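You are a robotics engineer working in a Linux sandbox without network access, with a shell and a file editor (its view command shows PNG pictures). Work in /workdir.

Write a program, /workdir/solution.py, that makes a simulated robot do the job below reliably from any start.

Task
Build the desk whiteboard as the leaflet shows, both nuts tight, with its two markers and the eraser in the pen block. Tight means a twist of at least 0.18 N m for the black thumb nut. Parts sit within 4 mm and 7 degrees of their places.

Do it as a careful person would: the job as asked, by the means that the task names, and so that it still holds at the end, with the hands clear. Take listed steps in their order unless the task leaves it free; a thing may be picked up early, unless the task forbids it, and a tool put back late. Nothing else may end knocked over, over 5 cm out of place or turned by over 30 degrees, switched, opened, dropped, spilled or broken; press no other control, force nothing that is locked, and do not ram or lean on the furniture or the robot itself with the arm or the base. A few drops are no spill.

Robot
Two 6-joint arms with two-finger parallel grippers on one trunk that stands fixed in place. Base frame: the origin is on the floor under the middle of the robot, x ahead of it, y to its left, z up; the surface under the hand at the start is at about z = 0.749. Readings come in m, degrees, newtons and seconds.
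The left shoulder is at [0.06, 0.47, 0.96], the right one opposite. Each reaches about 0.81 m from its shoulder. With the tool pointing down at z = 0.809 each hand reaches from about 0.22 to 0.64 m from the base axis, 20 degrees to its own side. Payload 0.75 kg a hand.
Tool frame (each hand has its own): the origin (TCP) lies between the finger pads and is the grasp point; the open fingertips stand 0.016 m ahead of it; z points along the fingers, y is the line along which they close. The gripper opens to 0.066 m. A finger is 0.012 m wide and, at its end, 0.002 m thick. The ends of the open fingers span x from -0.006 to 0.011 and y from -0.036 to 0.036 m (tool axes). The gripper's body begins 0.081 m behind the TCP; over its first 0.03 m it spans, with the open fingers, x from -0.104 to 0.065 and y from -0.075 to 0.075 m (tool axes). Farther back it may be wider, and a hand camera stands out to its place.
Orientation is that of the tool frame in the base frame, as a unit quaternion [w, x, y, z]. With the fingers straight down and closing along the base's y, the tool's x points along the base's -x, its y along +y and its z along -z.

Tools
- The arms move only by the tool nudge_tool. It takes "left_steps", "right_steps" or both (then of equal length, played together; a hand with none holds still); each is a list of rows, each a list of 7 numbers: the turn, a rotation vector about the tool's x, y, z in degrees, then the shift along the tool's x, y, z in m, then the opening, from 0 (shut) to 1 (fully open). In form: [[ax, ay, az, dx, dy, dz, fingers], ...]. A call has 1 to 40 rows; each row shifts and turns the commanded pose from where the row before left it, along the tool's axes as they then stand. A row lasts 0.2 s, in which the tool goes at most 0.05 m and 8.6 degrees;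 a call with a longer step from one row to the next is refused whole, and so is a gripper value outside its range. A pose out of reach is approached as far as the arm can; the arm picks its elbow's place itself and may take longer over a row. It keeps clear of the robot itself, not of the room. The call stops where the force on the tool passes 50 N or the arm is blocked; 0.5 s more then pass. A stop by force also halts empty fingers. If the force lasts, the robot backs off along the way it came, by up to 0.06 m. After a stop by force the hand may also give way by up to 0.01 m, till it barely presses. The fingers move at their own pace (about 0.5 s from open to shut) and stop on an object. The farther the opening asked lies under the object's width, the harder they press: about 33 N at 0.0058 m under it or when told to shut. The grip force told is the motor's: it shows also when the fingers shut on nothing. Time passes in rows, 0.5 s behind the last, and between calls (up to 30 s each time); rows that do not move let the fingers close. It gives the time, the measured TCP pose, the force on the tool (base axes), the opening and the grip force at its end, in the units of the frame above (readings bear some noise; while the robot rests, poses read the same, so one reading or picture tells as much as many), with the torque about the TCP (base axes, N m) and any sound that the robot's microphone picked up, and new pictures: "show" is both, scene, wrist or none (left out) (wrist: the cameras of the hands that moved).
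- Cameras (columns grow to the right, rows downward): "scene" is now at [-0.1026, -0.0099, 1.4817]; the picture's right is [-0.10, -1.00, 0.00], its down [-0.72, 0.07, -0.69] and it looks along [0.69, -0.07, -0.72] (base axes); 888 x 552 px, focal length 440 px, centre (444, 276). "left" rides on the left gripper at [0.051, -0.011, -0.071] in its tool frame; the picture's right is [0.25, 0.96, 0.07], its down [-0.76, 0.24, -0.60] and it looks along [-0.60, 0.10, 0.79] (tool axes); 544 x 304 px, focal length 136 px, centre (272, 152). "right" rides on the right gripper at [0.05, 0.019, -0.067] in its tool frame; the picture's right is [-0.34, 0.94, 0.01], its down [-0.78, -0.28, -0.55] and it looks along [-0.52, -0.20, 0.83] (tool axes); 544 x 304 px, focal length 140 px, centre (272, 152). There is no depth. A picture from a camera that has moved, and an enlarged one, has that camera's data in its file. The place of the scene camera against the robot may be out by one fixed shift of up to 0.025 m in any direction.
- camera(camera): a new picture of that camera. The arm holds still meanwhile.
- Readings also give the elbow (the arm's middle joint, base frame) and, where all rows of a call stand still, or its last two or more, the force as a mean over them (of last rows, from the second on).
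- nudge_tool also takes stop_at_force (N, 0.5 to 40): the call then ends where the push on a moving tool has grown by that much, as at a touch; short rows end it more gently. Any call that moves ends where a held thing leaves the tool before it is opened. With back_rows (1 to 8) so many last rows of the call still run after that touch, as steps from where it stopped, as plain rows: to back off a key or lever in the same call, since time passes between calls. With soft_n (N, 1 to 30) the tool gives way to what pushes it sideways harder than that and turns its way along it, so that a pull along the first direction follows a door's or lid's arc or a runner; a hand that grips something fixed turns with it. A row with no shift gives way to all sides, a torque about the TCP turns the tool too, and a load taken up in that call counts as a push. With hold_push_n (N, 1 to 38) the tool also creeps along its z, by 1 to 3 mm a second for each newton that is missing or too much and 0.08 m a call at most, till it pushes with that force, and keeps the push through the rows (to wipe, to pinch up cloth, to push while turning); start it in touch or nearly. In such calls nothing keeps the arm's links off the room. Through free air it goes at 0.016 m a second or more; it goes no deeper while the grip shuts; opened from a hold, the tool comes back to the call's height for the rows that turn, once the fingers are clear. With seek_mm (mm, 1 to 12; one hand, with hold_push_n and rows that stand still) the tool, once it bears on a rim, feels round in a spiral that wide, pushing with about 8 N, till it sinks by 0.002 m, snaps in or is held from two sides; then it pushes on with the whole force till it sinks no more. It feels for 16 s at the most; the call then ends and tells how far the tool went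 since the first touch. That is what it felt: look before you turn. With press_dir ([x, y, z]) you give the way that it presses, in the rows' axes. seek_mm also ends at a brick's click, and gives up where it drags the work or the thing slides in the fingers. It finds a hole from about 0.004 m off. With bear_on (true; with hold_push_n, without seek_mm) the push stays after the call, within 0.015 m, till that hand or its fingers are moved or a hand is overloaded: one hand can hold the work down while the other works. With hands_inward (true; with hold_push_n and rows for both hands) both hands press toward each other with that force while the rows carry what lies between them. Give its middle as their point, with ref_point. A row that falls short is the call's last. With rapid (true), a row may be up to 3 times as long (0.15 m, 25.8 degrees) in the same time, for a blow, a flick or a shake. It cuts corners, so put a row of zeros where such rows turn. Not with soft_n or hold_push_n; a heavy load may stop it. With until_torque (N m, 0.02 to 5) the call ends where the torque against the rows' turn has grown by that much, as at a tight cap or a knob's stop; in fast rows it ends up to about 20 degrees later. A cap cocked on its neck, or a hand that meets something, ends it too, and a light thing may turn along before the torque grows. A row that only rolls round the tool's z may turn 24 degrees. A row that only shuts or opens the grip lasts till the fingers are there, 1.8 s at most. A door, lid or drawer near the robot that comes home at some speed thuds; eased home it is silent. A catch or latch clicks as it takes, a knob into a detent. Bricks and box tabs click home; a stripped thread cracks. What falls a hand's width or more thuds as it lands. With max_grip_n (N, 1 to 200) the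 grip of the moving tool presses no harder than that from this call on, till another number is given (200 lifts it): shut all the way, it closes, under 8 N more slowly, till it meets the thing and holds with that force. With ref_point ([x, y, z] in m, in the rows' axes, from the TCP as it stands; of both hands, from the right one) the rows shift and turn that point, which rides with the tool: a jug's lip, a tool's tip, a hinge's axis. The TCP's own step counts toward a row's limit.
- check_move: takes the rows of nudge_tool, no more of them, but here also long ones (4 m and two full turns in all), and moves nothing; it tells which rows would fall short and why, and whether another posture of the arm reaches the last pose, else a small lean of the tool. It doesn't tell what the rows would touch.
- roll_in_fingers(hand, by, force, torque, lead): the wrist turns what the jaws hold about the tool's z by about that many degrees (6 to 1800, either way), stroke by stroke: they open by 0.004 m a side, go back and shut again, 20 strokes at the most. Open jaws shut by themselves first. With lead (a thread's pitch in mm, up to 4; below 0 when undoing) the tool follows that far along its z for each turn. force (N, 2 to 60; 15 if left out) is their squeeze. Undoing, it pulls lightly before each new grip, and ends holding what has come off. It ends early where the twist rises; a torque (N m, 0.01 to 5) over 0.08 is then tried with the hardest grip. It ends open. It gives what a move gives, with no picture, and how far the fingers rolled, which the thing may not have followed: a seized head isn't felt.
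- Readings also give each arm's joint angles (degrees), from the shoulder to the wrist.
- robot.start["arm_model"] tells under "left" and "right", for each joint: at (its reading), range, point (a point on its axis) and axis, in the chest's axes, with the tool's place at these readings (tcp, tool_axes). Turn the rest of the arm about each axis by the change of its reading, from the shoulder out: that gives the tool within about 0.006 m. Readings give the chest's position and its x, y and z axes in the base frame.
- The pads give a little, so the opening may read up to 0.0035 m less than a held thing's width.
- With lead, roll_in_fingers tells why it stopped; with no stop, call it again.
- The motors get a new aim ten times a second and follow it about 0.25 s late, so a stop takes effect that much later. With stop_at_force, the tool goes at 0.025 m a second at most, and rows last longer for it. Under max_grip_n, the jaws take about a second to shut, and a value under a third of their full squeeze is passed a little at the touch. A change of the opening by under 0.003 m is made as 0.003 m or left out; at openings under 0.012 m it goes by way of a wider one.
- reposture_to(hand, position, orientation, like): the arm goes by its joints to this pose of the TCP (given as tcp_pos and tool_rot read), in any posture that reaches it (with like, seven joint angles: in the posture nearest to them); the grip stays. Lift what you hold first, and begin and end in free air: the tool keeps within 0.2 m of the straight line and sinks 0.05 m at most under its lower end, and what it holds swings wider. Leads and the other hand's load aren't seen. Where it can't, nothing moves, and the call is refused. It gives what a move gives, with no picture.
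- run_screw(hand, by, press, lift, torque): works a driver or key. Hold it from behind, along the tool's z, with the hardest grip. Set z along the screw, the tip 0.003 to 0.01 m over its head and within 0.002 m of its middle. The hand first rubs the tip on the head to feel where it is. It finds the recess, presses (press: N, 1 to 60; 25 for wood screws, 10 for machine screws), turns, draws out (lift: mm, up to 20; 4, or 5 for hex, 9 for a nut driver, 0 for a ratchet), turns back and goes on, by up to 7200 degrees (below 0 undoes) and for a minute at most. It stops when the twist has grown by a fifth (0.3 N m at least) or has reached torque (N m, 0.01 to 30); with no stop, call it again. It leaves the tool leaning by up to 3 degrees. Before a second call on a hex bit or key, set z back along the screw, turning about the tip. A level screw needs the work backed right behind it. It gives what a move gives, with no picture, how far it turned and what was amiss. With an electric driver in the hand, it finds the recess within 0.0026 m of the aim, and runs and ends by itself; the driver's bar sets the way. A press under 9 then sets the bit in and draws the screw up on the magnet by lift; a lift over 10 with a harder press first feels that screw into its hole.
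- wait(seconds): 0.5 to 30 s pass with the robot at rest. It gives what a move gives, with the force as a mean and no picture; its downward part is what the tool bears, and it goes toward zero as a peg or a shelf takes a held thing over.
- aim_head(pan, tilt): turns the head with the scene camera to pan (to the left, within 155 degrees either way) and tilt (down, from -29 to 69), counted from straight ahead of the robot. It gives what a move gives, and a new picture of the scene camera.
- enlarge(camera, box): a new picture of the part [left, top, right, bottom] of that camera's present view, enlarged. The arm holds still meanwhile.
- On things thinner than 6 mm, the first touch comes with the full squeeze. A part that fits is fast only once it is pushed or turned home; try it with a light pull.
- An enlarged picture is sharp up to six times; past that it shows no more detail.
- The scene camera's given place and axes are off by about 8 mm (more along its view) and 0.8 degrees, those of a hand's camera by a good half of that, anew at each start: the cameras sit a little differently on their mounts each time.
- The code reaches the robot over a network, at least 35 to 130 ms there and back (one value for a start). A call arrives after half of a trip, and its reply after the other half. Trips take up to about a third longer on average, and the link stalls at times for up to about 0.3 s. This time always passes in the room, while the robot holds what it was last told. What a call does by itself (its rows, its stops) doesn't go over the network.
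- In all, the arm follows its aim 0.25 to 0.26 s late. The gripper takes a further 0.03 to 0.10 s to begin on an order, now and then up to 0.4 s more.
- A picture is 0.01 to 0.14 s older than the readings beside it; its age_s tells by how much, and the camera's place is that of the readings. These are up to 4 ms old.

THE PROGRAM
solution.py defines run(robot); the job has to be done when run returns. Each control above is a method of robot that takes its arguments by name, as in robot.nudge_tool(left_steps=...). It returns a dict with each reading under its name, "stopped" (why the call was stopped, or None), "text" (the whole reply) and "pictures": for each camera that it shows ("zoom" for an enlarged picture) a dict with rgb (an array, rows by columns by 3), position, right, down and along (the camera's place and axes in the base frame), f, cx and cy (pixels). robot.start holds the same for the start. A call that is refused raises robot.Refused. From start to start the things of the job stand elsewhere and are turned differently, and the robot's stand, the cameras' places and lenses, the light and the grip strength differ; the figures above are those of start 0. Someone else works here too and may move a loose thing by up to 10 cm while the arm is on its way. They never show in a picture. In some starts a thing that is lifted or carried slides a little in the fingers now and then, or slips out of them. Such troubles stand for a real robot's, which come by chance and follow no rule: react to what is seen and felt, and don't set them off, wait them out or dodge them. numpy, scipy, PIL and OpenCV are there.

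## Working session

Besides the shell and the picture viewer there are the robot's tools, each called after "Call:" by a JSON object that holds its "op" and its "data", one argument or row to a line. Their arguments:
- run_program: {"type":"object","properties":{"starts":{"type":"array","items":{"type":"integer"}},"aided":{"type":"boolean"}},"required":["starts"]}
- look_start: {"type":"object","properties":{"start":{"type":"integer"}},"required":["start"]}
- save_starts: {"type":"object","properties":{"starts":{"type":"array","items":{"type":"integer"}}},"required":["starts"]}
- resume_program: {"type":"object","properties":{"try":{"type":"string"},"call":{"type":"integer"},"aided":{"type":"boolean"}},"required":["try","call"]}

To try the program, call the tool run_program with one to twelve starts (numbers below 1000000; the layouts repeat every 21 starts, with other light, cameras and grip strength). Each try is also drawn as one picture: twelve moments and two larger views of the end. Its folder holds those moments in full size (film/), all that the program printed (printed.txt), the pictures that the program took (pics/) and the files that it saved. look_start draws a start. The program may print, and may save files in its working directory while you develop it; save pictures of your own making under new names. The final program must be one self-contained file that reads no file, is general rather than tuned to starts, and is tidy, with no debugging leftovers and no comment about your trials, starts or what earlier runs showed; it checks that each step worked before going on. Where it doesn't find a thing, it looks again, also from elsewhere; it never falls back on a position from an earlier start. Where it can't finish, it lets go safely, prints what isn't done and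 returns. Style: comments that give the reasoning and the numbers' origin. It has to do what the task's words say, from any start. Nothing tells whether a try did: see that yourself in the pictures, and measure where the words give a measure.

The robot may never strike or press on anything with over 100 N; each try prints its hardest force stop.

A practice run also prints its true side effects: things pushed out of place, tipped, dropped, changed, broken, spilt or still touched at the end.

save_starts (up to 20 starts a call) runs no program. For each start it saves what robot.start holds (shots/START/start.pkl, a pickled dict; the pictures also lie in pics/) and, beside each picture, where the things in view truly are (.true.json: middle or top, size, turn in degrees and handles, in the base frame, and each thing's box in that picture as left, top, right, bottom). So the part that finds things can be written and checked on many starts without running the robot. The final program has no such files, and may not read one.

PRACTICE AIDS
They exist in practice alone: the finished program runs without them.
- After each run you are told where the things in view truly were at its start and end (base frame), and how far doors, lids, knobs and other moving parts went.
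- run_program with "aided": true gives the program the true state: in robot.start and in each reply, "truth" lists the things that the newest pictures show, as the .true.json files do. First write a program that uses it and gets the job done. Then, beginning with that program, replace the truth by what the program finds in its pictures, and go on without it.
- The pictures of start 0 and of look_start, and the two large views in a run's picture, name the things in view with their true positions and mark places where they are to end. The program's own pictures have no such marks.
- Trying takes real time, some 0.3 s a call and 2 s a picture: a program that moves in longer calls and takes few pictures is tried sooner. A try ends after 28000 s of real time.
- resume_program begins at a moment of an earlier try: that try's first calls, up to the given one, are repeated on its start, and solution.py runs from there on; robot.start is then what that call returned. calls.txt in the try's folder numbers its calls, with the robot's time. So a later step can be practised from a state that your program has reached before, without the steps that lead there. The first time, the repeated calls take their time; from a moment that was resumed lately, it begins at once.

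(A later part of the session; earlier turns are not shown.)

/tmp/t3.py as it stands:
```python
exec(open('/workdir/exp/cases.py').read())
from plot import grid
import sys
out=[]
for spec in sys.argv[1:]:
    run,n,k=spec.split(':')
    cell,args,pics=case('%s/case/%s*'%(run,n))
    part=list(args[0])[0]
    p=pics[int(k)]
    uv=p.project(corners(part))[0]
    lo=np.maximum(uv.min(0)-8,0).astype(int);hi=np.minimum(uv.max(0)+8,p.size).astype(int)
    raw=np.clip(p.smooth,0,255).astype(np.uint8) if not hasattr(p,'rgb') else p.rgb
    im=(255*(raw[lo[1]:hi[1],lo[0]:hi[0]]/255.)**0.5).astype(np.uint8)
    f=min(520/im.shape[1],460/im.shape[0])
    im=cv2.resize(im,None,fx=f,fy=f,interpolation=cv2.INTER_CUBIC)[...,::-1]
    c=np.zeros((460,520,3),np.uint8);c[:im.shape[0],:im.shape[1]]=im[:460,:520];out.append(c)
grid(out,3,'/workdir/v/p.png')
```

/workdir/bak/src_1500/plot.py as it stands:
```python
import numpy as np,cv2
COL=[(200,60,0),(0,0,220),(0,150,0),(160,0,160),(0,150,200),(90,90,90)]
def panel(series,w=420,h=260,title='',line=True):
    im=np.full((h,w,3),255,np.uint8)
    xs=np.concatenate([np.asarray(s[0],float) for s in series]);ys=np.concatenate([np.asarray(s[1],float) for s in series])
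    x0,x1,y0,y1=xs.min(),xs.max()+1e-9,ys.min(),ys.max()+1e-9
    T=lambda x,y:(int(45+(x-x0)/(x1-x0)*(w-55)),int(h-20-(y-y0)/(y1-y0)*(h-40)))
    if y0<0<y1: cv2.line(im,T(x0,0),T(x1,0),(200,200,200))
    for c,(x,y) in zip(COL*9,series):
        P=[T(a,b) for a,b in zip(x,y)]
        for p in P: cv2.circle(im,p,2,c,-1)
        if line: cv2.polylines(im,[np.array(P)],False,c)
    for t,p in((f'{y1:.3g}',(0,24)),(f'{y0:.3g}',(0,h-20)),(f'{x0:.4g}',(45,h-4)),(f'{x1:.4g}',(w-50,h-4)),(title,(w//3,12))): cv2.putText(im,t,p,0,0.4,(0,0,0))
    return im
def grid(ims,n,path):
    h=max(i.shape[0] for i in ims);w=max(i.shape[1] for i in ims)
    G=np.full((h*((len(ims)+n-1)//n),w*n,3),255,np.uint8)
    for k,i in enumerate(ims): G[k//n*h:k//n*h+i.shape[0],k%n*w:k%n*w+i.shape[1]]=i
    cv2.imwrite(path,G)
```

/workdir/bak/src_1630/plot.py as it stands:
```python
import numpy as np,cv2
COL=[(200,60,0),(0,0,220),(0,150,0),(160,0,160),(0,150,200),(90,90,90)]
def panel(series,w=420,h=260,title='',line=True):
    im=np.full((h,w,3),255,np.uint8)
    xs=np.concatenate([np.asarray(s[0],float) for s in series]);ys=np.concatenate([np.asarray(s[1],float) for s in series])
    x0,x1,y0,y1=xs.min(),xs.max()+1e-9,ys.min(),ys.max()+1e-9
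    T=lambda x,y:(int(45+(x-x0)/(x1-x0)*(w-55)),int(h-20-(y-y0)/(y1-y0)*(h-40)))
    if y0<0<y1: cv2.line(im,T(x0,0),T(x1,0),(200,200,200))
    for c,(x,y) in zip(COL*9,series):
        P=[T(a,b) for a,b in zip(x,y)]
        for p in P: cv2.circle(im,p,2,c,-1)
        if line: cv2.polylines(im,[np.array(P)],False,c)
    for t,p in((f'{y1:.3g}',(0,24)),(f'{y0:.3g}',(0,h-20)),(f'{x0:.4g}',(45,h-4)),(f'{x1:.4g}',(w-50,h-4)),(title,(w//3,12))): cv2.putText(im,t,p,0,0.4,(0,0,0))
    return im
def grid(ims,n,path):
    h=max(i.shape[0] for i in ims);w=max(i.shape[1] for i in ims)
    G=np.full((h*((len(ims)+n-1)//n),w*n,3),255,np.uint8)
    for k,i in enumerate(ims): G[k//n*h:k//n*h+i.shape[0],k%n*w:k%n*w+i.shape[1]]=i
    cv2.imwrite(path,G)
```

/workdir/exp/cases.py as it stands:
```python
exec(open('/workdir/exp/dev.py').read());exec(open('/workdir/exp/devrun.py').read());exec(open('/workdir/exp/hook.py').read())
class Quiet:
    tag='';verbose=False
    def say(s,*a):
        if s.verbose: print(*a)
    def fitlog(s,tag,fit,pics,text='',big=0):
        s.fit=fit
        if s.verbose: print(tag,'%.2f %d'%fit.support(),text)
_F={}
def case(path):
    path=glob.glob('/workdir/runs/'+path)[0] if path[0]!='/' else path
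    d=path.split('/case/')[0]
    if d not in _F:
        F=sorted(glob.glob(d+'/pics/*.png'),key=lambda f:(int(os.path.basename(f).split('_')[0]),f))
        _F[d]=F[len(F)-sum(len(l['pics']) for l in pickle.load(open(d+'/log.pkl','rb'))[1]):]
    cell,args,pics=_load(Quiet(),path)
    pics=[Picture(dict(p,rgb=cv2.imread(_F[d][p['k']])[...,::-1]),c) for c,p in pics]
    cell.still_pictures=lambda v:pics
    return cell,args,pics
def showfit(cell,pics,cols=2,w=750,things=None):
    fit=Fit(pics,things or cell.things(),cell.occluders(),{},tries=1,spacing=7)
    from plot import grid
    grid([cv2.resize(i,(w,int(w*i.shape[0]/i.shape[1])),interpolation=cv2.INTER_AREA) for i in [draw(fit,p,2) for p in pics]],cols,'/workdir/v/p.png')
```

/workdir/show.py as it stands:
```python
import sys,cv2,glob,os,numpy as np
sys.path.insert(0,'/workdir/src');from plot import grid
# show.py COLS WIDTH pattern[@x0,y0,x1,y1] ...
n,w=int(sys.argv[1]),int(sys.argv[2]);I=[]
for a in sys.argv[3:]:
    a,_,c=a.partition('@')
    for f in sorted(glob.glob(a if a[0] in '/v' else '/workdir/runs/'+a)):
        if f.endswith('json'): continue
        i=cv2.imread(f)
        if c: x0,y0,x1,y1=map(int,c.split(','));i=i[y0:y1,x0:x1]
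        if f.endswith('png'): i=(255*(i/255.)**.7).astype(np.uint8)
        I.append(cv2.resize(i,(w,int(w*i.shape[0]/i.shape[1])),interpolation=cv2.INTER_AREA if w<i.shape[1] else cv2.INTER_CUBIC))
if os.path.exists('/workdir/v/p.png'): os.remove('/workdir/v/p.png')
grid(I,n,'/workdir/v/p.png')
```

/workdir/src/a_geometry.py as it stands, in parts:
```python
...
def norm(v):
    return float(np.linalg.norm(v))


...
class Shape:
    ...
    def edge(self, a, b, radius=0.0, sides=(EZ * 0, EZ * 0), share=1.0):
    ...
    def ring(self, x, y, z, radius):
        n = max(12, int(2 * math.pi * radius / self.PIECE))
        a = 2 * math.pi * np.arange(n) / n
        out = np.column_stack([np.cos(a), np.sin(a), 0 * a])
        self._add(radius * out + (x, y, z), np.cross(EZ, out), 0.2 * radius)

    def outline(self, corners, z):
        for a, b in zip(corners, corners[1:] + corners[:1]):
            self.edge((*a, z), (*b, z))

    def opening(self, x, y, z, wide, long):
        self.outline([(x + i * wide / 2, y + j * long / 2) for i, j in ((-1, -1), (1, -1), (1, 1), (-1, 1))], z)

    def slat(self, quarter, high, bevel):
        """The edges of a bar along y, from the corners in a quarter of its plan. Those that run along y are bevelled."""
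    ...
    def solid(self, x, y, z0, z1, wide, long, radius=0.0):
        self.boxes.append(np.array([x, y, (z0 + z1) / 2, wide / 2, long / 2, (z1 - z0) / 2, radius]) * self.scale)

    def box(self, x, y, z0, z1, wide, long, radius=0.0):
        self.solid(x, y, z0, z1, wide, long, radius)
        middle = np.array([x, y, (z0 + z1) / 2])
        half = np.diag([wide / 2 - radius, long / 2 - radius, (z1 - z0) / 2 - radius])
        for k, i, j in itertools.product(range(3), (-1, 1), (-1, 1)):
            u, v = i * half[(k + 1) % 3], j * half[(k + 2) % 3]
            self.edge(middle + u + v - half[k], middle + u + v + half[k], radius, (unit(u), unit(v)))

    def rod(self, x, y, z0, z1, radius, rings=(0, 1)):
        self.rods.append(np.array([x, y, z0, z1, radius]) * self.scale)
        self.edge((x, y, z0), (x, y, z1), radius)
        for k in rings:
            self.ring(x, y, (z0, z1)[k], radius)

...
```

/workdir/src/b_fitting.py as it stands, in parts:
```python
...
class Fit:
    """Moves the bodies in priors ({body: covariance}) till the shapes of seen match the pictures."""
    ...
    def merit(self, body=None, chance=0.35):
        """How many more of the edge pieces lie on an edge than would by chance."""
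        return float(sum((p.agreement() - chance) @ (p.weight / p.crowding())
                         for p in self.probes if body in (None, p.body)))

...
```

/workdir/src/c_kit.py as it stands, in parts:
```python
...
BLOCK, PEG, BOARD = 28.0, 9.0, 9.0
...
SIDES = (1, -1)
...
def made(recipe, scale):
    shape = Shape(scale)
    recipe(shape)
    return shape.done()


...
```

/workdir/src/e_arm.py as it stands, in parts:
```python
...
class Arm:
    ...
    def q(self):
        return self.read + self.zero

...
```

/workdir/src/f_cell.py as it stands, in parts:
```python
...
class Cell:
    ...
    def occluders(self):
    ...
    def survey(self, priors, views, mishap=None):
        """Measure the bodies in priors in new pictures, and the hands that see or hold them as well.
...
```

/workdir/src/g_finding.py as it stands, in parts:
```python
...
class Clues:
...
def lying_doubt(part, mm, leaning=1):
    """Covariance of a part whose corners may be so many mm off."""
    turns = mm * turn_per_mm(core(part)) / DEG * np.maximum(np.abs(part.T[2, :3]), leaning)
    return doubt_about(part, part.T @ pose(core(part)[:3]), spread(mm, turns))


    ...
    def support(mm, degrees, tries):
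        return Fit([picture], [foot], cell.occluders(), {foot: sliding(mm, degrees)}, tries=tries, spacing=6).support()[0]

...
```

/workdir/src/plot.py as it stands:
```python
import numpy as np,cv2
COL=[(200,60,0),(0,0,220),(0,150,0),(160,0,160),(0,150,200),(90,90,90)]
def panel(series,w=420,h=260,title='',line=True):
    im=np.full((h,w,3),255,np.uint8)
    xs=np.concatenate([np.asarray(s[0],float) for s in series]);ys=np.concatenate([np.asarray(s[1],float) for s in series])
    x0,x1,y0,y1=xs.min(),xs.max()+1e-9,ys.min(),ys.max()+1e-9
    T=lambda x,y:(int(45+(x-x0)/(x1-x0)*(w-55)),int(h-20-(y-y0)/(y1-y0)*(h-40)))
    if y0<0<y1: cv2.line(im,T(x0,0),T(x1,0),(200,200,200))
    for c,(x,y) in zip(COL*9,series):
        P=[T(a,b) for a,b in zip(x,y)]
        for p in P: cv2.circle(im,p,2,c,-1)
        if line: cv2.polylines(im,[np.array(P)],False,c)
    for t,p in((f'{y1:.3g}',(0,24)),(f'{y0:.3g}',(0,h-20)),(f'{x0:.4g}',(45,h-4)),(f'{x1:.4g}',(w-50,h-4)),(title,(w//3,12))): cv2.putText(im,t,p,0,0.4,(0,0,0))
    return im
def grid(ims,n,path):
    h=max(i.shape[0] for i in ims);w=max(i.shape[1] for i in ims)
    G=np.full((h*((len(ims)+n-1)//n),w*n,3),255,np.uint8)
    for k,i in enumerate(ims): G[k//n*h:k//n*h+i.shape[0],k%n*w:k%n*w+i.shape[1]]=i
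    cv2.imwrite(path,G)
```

View /workdir/v/p.png

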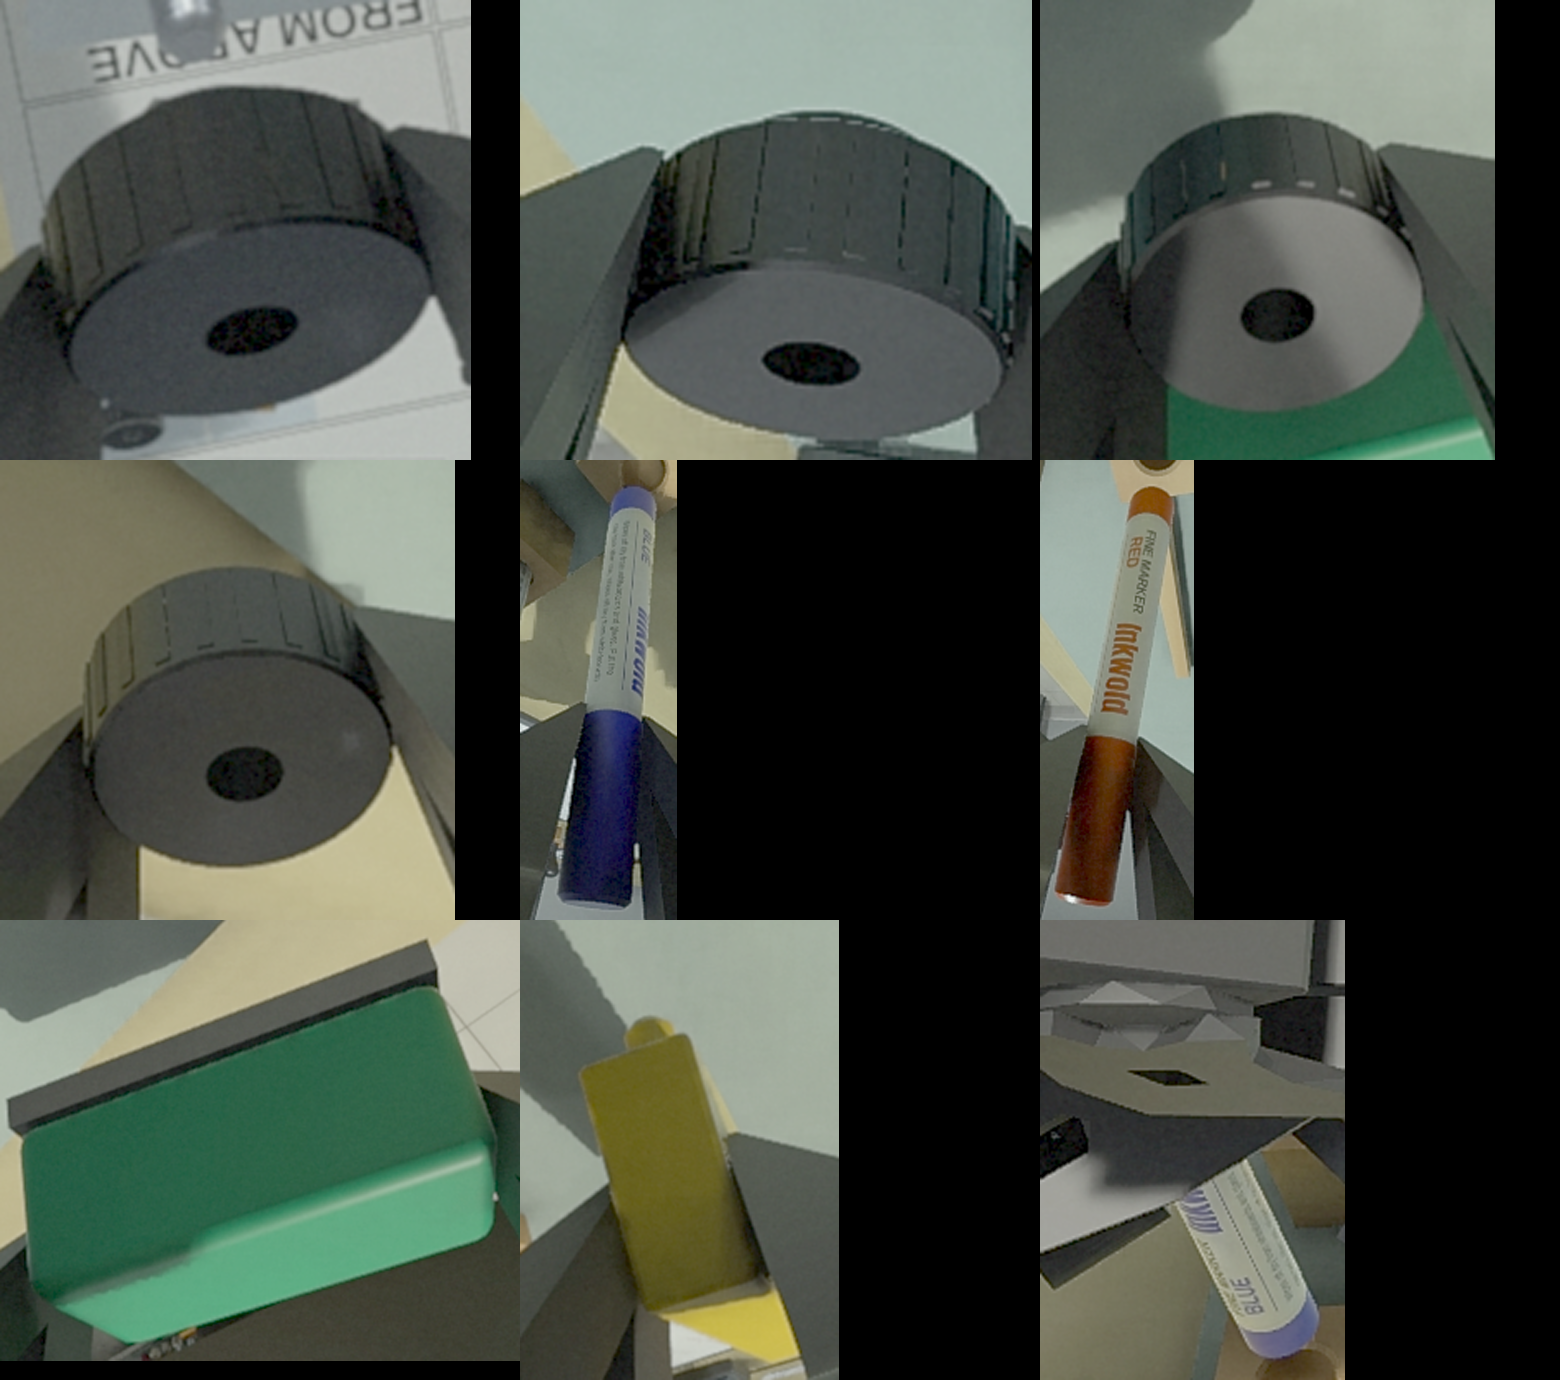

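```bash
cd /workdir && cat > exp/refit.py <<'EOF'
exec(open('/workdir/exp/cases.py').read())
import sys,time
def nut(d):
    def f(shape):
        shape.rod(0,0,3,15,d['R'],rings=())
        shape.rod(0,0,0,3,d['rc'],rings=(0,))
        shape.ring(0,0,15,d['rt']);shape.ring(0,0,d['zb'],d['rb'])
        for z in (0,15): shape.ring(0,0,z,d['rh'])
    return f
def marker(d):
    def f(shape):
        shape.rod(0,0,0,d['z2'],d['r1'],rings=())
        shape.rod(0,0,d['z2'],112,d['r2'],rings=())
        for z,r in ((d['z0'],d['r0']),(d['z1'],d['r1']),(d['z2'],d['r3']),(d['z3'],d['r4'])): shape.ring(0,0,z,r)
    return f
def sign(d):
    def f(shape):
        shape.box(0,0,d['z0'],36,d['w'],d['l'],d['b'])
        for side in SIDES:
            shape.rod(0,side*30,0,PEG,d['r'],rings=());shape.ring(0,side*30,d['z1'],d['r1'])
    return f
def eraser(d):
    def f(shape):
        shape.box(0,0,d['z0'],d['z1'],d['w'],d['l'],d['b'])
        shape.box(0,0,0,d['zf'],d['wf'],d['lf'])
    return f
D={'nut':dict(rt=12.3,zb=3.5,rb=12.8,rh=3.1,R=13,rc=8),
   'marker':dict(z1=8,z2=70,z0=0.5,r0=6.2,z3=111.7,r4=6.3,r3=6.6,r1=6.45,r2=6.9),
   'sign':dict(z0=9,w=12.3,l=90.2,b=1.6,r=3,z1=0.3,r1=2.8),
   'eraser':dict(z0=7,zf=6,z1=32,w=25.6,l=59.6,b=2.2,wf=25.4,lf=58.6)}
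kind=sys.argv[1];d=D[kind];mk=globals()[kind];rec=globals()[kind+'_shape']
if len(sys.argv)>3: d.update(eval(sys.argv[3]))
C=[]
for run in ('029_start109','031_start90','032_start87','032_start103','033_start93','033_start98'):
    last=None
    for l in open('/workdir/runs/%s/out.txt'%run):
        m=re.match(r'\[(\d+) .*fit survey (\w+) sup \S+ \S+ (\w+ )?%s '%kind,l)
        if not m or m[2]==last or m[2] in('seated','inside','hover'): continue
        last=m[2];n=int(m[1])
        if kind=='nut' and (run=='033_start98' and n>1093 or run=='032_start103' and 1218<n<1300): continue
        try: cell,args,pics=case('%s/case/%04d*'%(run,n))
        except Exception as e: continue
        p=list(args[0])[0]
        if p.recipe is not rec: continue
        cell.survey(args[0],None)
        others=cell.occluders()
        pics=[q for q in pics if q.f>200]
        C.append((cell,p,p.local,pics,[b for b in others if b is p or b.name in('hand',) or (b.shape and norm(b.middle-p.middle)<200 and b.name!='link') or b is cell.board],run,n))
C=C[::1+len(C)//36]
print(len(C),'cases',flush=True)
def total(d,tries=1,keep=False,f=None):
    t=0;s=[]
    for k,(cell,p,L,pics,others,run,n) in enumerate(C):
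        p.local=L;p.shape=made(f or mk(d),cell.scale)
        fit=Fit(pics,[p],others,{p:lying_doubt(p,1.5)},tries=tries,rounds=2,spacing=4)
        t+=fit.support()[0];s.append(fit.merit())
        if keep: C[k]=(cell,p,p.local,pics,others,run,n)
    return t/len(C),np.mean(s)
print('old',total(d,8,f=rec));t0=time.time()
for step in (0.5,0.3,0.2,0.1,0.1):
    best=total(d,8,True);best=total(d)
    for k in d:
        for sg in (1,-1):
            ok=False
            while time.time()-t0<float(sys.argv[2]):
                e=dict(d);e[k]=round(d[k]+sg*step*(1 if k[0]=='z' else .6),2);r=total(e)
                if r[0]>best[0]+0.0005: d,best,ok=e,r,True
                else: break
            if ok: break
    print(step,np.round(best,3),d,int(time.time()-t0),flush=True)
EOF
sed -i '2s/.*/import sys,time,re/' exp/refit.py; export OMP_NUM_THREADS=1; (python3 exp/refit.py nut 200 > /tmp/r_nut.txt 2>&1; python3 exp/refit.py sign 150 > /tmp/r_sign.txt 2>&1) & (python3 exp/refit.py marker 200 > /tmp/r_marker.txt 2>&1;  python3 exp/refit.py eraser 150 > /tmp/r_eraser.txt 2>&1); wait; tail -n 8 /tmp/r_*.txt
```

```text
==> /tmp/r_eraser.txt <==
12 cases
old (0.7625565570028979, np.float64(70.24819312998484))
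0.5 [ 0.81 79.81] {'z0': 7, 'zf': 6.5, 'z1': 32, 'w': 25.6, 'l': 59.9, 'b': 2.2, 'wf': 25.4, 'lf': 60.1} 5
0.3 [ 0.81 80.38] {'z0': 7, 'zf': 6.5, 'z1': 32, 'w': 25.6, 'l': 59.9, 'b': 2.2, 'wf': 25.4, 'lf': 60.28} 9
0.2 [ 0.81 80.58] {'z0': 7, 'zf': 6.5, 'z1': 32, 'w': 25.6, 'l': 59.9, 'b': 2.2, 'wf': 25.52, 'lf': 60.28} 14
0.1 [ 0.82 81.41] {'z0': 7, 'zf': 6.4, 'z1': 32, 'w': 25.72, 'l': 59.9, 'b': 2.2, 'wf': 25.52, 'lf': 60.28} 19
0.1 [ 0.82 82.  ] {'z0': 7, 'zf': 6.4, 'z1': 31.8, 'w': 25.72, 'l': 59.9, 'b': 2.2, 'wf': 25.52, 'lf': 60.28} 24

==> /tmp/r_marker.txt <==
29 cases
old (0.8230860156572767, np.float64(35.551262771165824))
0.5 [ 0.78 25.23] {'z1': 8.5, 'z2': 70.5, 'z0': 0.5, 'r0': 6.2, 'z3': 111.7, 'r4': 6.3, 'r3': 6.6, 'r1': 6.45, 'r2': 6.9} 5
0.3 [ 0.8  25.34] {'z1': 8.2, 'z2': 70.8, 'z0': 0.5, 'r0': 6.2, 'z3': 111.7, 'r4': 6.3, 'r3': 6.6, 'r1': 6.63, 'r2': 6.9} 12
0.2 [ 0.8  25.42] {'z1': 8.2, 'z2': 71.0, 'z0': 0.5, 'r0': 6.2, 'z3': 111.7, 'r4': 6.3, 'r3': 6.6, 'r1': 6.63, 'r2': 6.9} 18
0.1 [ 0.8  25.94] {'z1': 8.2, 'z2': 71.0, 'z0': 0.5, 'r0': 6.2, 'z3': 111.7, 'r4': 6.3, 'r3': 6.6, 'r1': 6.57, 'r2': 6.9} 24
0.1 [ 0.81 25.56] {'z1': 8.2, 'z2': 71.1, 'z0': 0.5, 'r0': 6.2, 'z3': 111.7, 'r4': 6.3, 'r3': 6.6, 'r1': 6.57, 'r2': 6.9} 30

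==> /tmp/r_nut.txt <==
28 cases
old (0.6877224890211961, np.float64(22.96258981729675))
0.5 [ 0.82 25.53] {'rt': 12.6, 'zb': 3.5, 'rb': 12.8, 'rh': 3.4, 'R': 13.3, 'rc': 8} 4
0.3 [ 0.84 26.36] {'rt': 12.6, 'zb': 3.5, 'rb': 12.8, 'rh': 3.22, 'R': 13.3, 'rc': 8} 9
0.2 [ 0.84 26.62] {'rt': 12.48, 'zb': 3.5, 'rb': 12.8, 'rh': 3.22, 'R': 13.3, 'rc': 8} 13
0.1 [ 0.84 26.67] {'rt': 12.48, 'zb': 3.5, 'rb': 12.8, 'rh': 3.28, 'R': 13.3, 'rc': 8} 18
0.1 [ 0.84 26.59] {'rt': 12.54, 'zb': 3.5, 'rb': 12.8, 'rh': 3.28, 'R': 13.3, 'rc': 7.94} 22

==> /tmp/r_sign.txt <==
31 cases
old (0.8353686008149135, np.float64(55.52474364317044))
0.5 [ 0.88 56.89] {'z0': 9.5, 'w': 12.0, 'l': 90.2, 'b': 1.3, 'r': 3, 'z1': 0.3, 'r1': 2.8} 8
0.3 [ 0.89 61.21] {'z0': 9.8, 'w': 12.0, 'l': 90.2, 'b': 1.12, 'r': 3, 'z1': 0.3, 'r1': 2.8} 16
0.2 [ 0.9  61.64] {'z0': 10.0, 'w': 12.0, 'l': 90.2, 'b': 1.12, 'r': 3, 'z1': 0.3, 'r1': 2.8} 23
0.1 [ 0.9  61.75] {'z0': 10.0, 'w': 11.94, 'l': 90.14, 'b': 1.06, 'r': 3, 'z1': 0.3, 'r1': 2.8} 32
0.1 [ 0.9  61.91] {'z0': 10.0, 'w': 11.94, 'l': 90.14, 'b': 1.06, 'r': 3, 'z1': 0.3, 'r1': 2.8} 39
```

```bash
cd /workdir && python3 - <<'EOF'
s=open('exp/refit.py').read()
a=s.index('def nut(d)');b=s.index("kind=sys.argv[1]")
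s=s[:a]+'''def nut(d):
    def f(shape):
        shape.rod(0,0,d['zb'],14.5,d['R'],rings=(0,))
        shape.rod(0,0,d['zc'],d['zb'],d['rc'],rings=(0,))
        shape.ring(0,0,15,d['rt'])
        for z in (0,15): shape.ring(0,0,z,d['rh'])
    return f
def marker(d):
    def f(shape):
        shape.rod(0,0,d['z0'],d['z2'],d['r1'],rings=(0,))
        shape.rod(0,0,d['z2'],d['z3'],d['r2'],rings=(0,1))
        shape.ring(0,0,d['z1'],d['r1'])
    return f
def sign(d):
    def f(shape):
        shape.box(0,0,d['z0'],36,d['w'],d['l'],d['b'])
        for side in SIDES:
            shape.rod(0,side*d['y'],d['z1'],d['z0'],d['r'],rings=(0,))
    return f
def eraser(d):
    def f(shape):
        shape.box(0,0,d['z0'],d['z1'],d['w'],d['l'],d['b'])
        shape.box(0,0,0,d['zf'],d['wf'],d['lf'])
    return f
def post(d):
    def f(shape):
        a=d['a']
        def section(half): return [(a,-a),(a,a),(-a,a),(-a,-a),(-half,-a),(-half,-d['g']),(half,-d['g']),(half,-a)]
        shape.outline(section(d['lead']),d['zb']);shape.outline(section(d['h']),0)
        for x,y in section(d['h']): shape.edge((x,y,0),(x,y,d['zb']-2))
        shape.solid(0,(a-d['g'])/2,0,d['zb'],2*a,a+d['g'])
        for side in SIDES: shape.solid(side*(a+d['h'])/2,-(a+d['g'])/2,0,d['zb']-1,a-d['h'],a-d['g'])
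        shape.rod(0,d['y'],d['zb'],d['zl']-1.2,d['r'],rings=(0,));shape.ring(0,d['y'],d['zl'],d['rt'])
    return f
def rail(d):
    def f(shape):
        shape.slat([(d['a'],d['s']),(d['t'],d['s']),(d['t'],d['l'])],d['z'],d['b'])
        shape.solid(0,0,0,d['z'],2*d['a'],2*d['s'],1.4*d['b'])
        for side in SIDES: shape.solid(0,side*(d['l']+d['s'])/2,0,d['z'],2*d['t'],d['l']-d['s'])
    return f
def cork(d):
    def f(shape):
        shape.slat([(d['t'],d['l'])],d['z'],d['b']);shape.solid(0,0,0,d['z'],2*d['t'],2*d['l'],1.25*d['b'])
    return f
panel=cork
def bar(d):
    def f(shape):
        shape.box(0,0,0,d['z'],d['w'],d['l'],max(d['b'],0))
        for y,side,z in itertools.product((0,1),SIDES,(0,d['z'])): shape.ring(0,side*d['y%d'%y],z,d['r%d'%y])
    return f
def block(d):
    def f(shape):
        shape.box(0,0,0,d['z'],d['w'],d['l'],max(d['b'],0))
        for side,z in itertools.product(SIDES,(0,d['z'])): shape.ring(0,side*d['py'],z,d['pr'])
        for y in (d['h0'],d['h1']): shape.ring(0,y,d['z'],d['hr'])
        shape.opening(0,d['ky'],d['z'],d['kw'],d['kl'])
    return f
D={'nut':dict(rt=12.5,zb=3.5,rh=3.25,R=13.1,rc=8,zc=0.2),
   'marker':dict(z1=8.2,z2=71,z0=0.5,z3=111.5,r1=6.55,r2=6.9),
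   'sign':dict(z0=10,w=12,l=90.1,b=1.1,r=3,z1=0.3,y=30),
   'eraser':dict(z0=6.5,zf=6.4,z1=32,w=25.8,l=60,b=2.2,wf=25.6,lf=60),
   'post':dict(a=9,g=3,lead=5.1,h=3.5,zb=195.4,zl=218.4,y=3,r=3,rt=2),
   'rail':dict(a=7,s=110.4,t=2.95,l=116.2,z=14,b=.7),'cork':dict(t=3,l=116.2,z=35,b=.8),'panel':dict(t=3,l=116.2,z=105,b=.8),
   'bar':dict(z=12,w=20,l=272,b=0,y0=30,y1=123,r0=4.5,r1=4.5),
   'block':dict(z=28,w=36,l=200,b=0,py=88,pr=4.7,h0=56,h1=16,hr=7.1,ky=-39.3,kw=30.4,kl=63)}
'''+s[b:]
s=s.replace("print(step,np.round(best,3),d,int(time.time()-t0),flush=True)","pass\nprint(np.round(best,3),d,int(time.time()-t0),flush=True)")
open('exp/refit.py','w').write(s)
EOF
export OMP_NUM_THREADS=1; rm /tmp/r_*; echo block post nut marker sign eraser rail cork panel bar | tr ' ' '\n' | xargs -P2 -I{} sh -c 'python3 exp/refit.py {} 100 > /tmp/r_{}.txt 2>&1'; tail -n 3 /tmp/r_*.txt
```

```text
==> /tmp/r_bar.txt <==
24 cases
old (0.8578042682616523, np.float64(89.76348509583022))
[ 0.87 93.21] {'z': 12, 'w': 20.06, 'l': 272, 'b': 0, 'y0': 30, 'y1': 123, 'r0': 4.74, 'r1': 4.68} 45

==> /tmp/r_block.txt <==
18 cases
old (0.8383366884544202, np.float64(190.3086706499891))
[  0.88 211.63] {'z': 28, 'w': 36.12, 'l': 200, 'b': 0, 'py': 87.94, 'pr': 5.48, 'h0': 56.48, 'h1': 16.54, 'hr': 7.4, 'ky': -39.12, 'kw': 30.58, 'kl': 62.7} 100

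==> /tmp/r_cork.txt <==
30 cases
old (0.8058072567872682, np.float64(50.5748357983664))
[ 0.82 52.69] {'t': 3, 'l': 116.2, 'z': 35.1, 'b': 0.92} 28

==> /tmp/r_eraser.txt <==
12 cases
old (0.7625565570028979, np.float64(70.24819312998484))
[ 0.83 84.85] {'z0': 7.0, 'zf': 6.4, 'z1': 31.6, 'w': 25.98, 'l': 59.88, 'b': 2.2, 'wf': 25.9, 'lf': 59.88} 21

==> /tmp/r_marker.txt <==
29 cases
old (0.8230860156572767, np.float64(35.551262771165824))
[ 0.83 43.81] {'z1': 9.2, 'z2': 74.2, 'z0': 0.0, 'z3': 111.1, 'r1': 6.55, 'r2': 6.9} 28

==> /tmp/r_nut.txt <==
28 cases
old (0.6877224890211961, np.float64(22.96258981729675))
[ 0.8  31.48] {'rt': 12.62, 'zb': 4.6, 'rh': 3.25, 'R': 13.1, 'rc': 8.54, 'zc': 0.5} 24

==> /tmp/r_panel.txt <==
32 cases
old (0.8391526036718898, np.float64(58.177118039068404))
[ 0.85 62.85] {'t': 3, 'l': 116.2, 'z': 104.9, 'b': 0.98} 32

==> /tmp/r_post.txt <==
25 cases
old (0.8134959549625057, np.float64(81.0658635751427))
[ 0.84 84.49] {'a': 9, 'g': 3.12, 'lead': 5.4, 'h': 3.32, 'zb': 194.8, 'zl': 218.8, 'y': 2.94, 'r': 2.82, 'rt': 2} 53

==> /tmp/r_rail.txt <==
28 cases
old (0.75596698377725, np.float64(46.95397409029125))
[ 0.8  67.13] {'a': 7, 's': 109.92, 't': 3.01, 'l': 116.14, 'z': 13.6, 'b': 0.28} 44

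==> /tmp/r_sign.txt <==
31 cases
old (0.8353686008149135, np.float64(55.52474364317044))
[ 0.89 61.25] {'z0': 9.6, 'w': 12, 'l': 90.16, 'b': 1.4, 'r': 2.94, 'z1': 0.9, 'y': 30} 37
```

```bash
cd /workdir && export OMP_NUM_THREADS=1; (python3 exp/refit.py nut 100 "{'rt': 12.55, 'zb': 4.6, 'rh': 3.25, 'R': 13.2, 'rc': 8.9, 'zc': 0.5}"; python3 exp/refit.py marker 100 "{'z1': 9.2, 'z2': 74.2, 'z0': 0.5, 'z3': 111.1, 'r1': 6.55, 'r2': 7}"; python3 exp/refit.py rail 100 "{'a': 7, 's': 109.92, 't': 3.01, 'l': 116.14, 'z': 14, 'b': 0.1}"; python3 exp/refit.py rail 100 "{'a': 7, 's': 109.92, 't': 3.01, 'l': 116.14, 'z': 14, 'b': 1.0}") > /tmp/a.txt & python3 exp/refit.py block 150 "{'z': 28, 'w': 36.12, 'l': 200, 'b': 0, 'py': 87.94, 'pr': 5.48, 'h0': 56.48, 'h1': 16.54, 'hr': 8, 'ky': -39.12, 'kw': 30.58, 'kl': 63.7}" > /tmp/b.txt; wait; cat /tmp/a.txt /tmp/b.txt; OMP_NUM_THREADS=1 python3 /tmp/t3.py 033_start93:0288:0 033_start93:0312:0 033_start93:0500:0; python3 show.py 2 780 '033_start93/fit/0[23]*near*' '033_start93/fit/14[0-3]*near*'
```

```text
28 cases
old (0.6877224890211961, np.float64(22.96258981729675))
[ 0.8  31.55] {'rt': 12.55, 'zb': 4.6, 'rh': 3.25, 'R': 13.14, 'rc': 8.6, 'zc': 0.5} 23
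29 cases
old (0.8230860156572767, np.float64(35.551262771165824))
[ 0.84 45.19] {'z1': 9.9, 'z2': 74.3, 'z0': 0.8, 'z3': 111.1, 'r1': 6.55, 'r2': 6.94} 25
28 cases
old (0.75596698377725, np.float64(46.95397409029125))
[ 0.84 72.45] {'a': 6.76, 's': 109.92, 't': 2.89, 'l': 116.2, 'z': 13.2, 'b': -0.14} 44
28 cases
old (0.75596698377725, np.float64(46.95397409029125))
[ 0.79 67.01] {'a': 6.94, 's': 109.92, 't': 3.01, 'l': 116.14, 'z': 13.8, 'b': 0.34} 42
18 cases
old (0.8383366884544202, np.float64(190.3086706499891))
[  0.87 205.94] {'z': 28, 'w': 36.12, 'l': 200, 'b': 0, 'py': 87.94, 'pr': 5.42, 'h0': 56.0, 'h1': 15.94, 'hr': 7.76, 'ky': -38.52, 'kw': 30.58, 'kl': 63.88} 112
```

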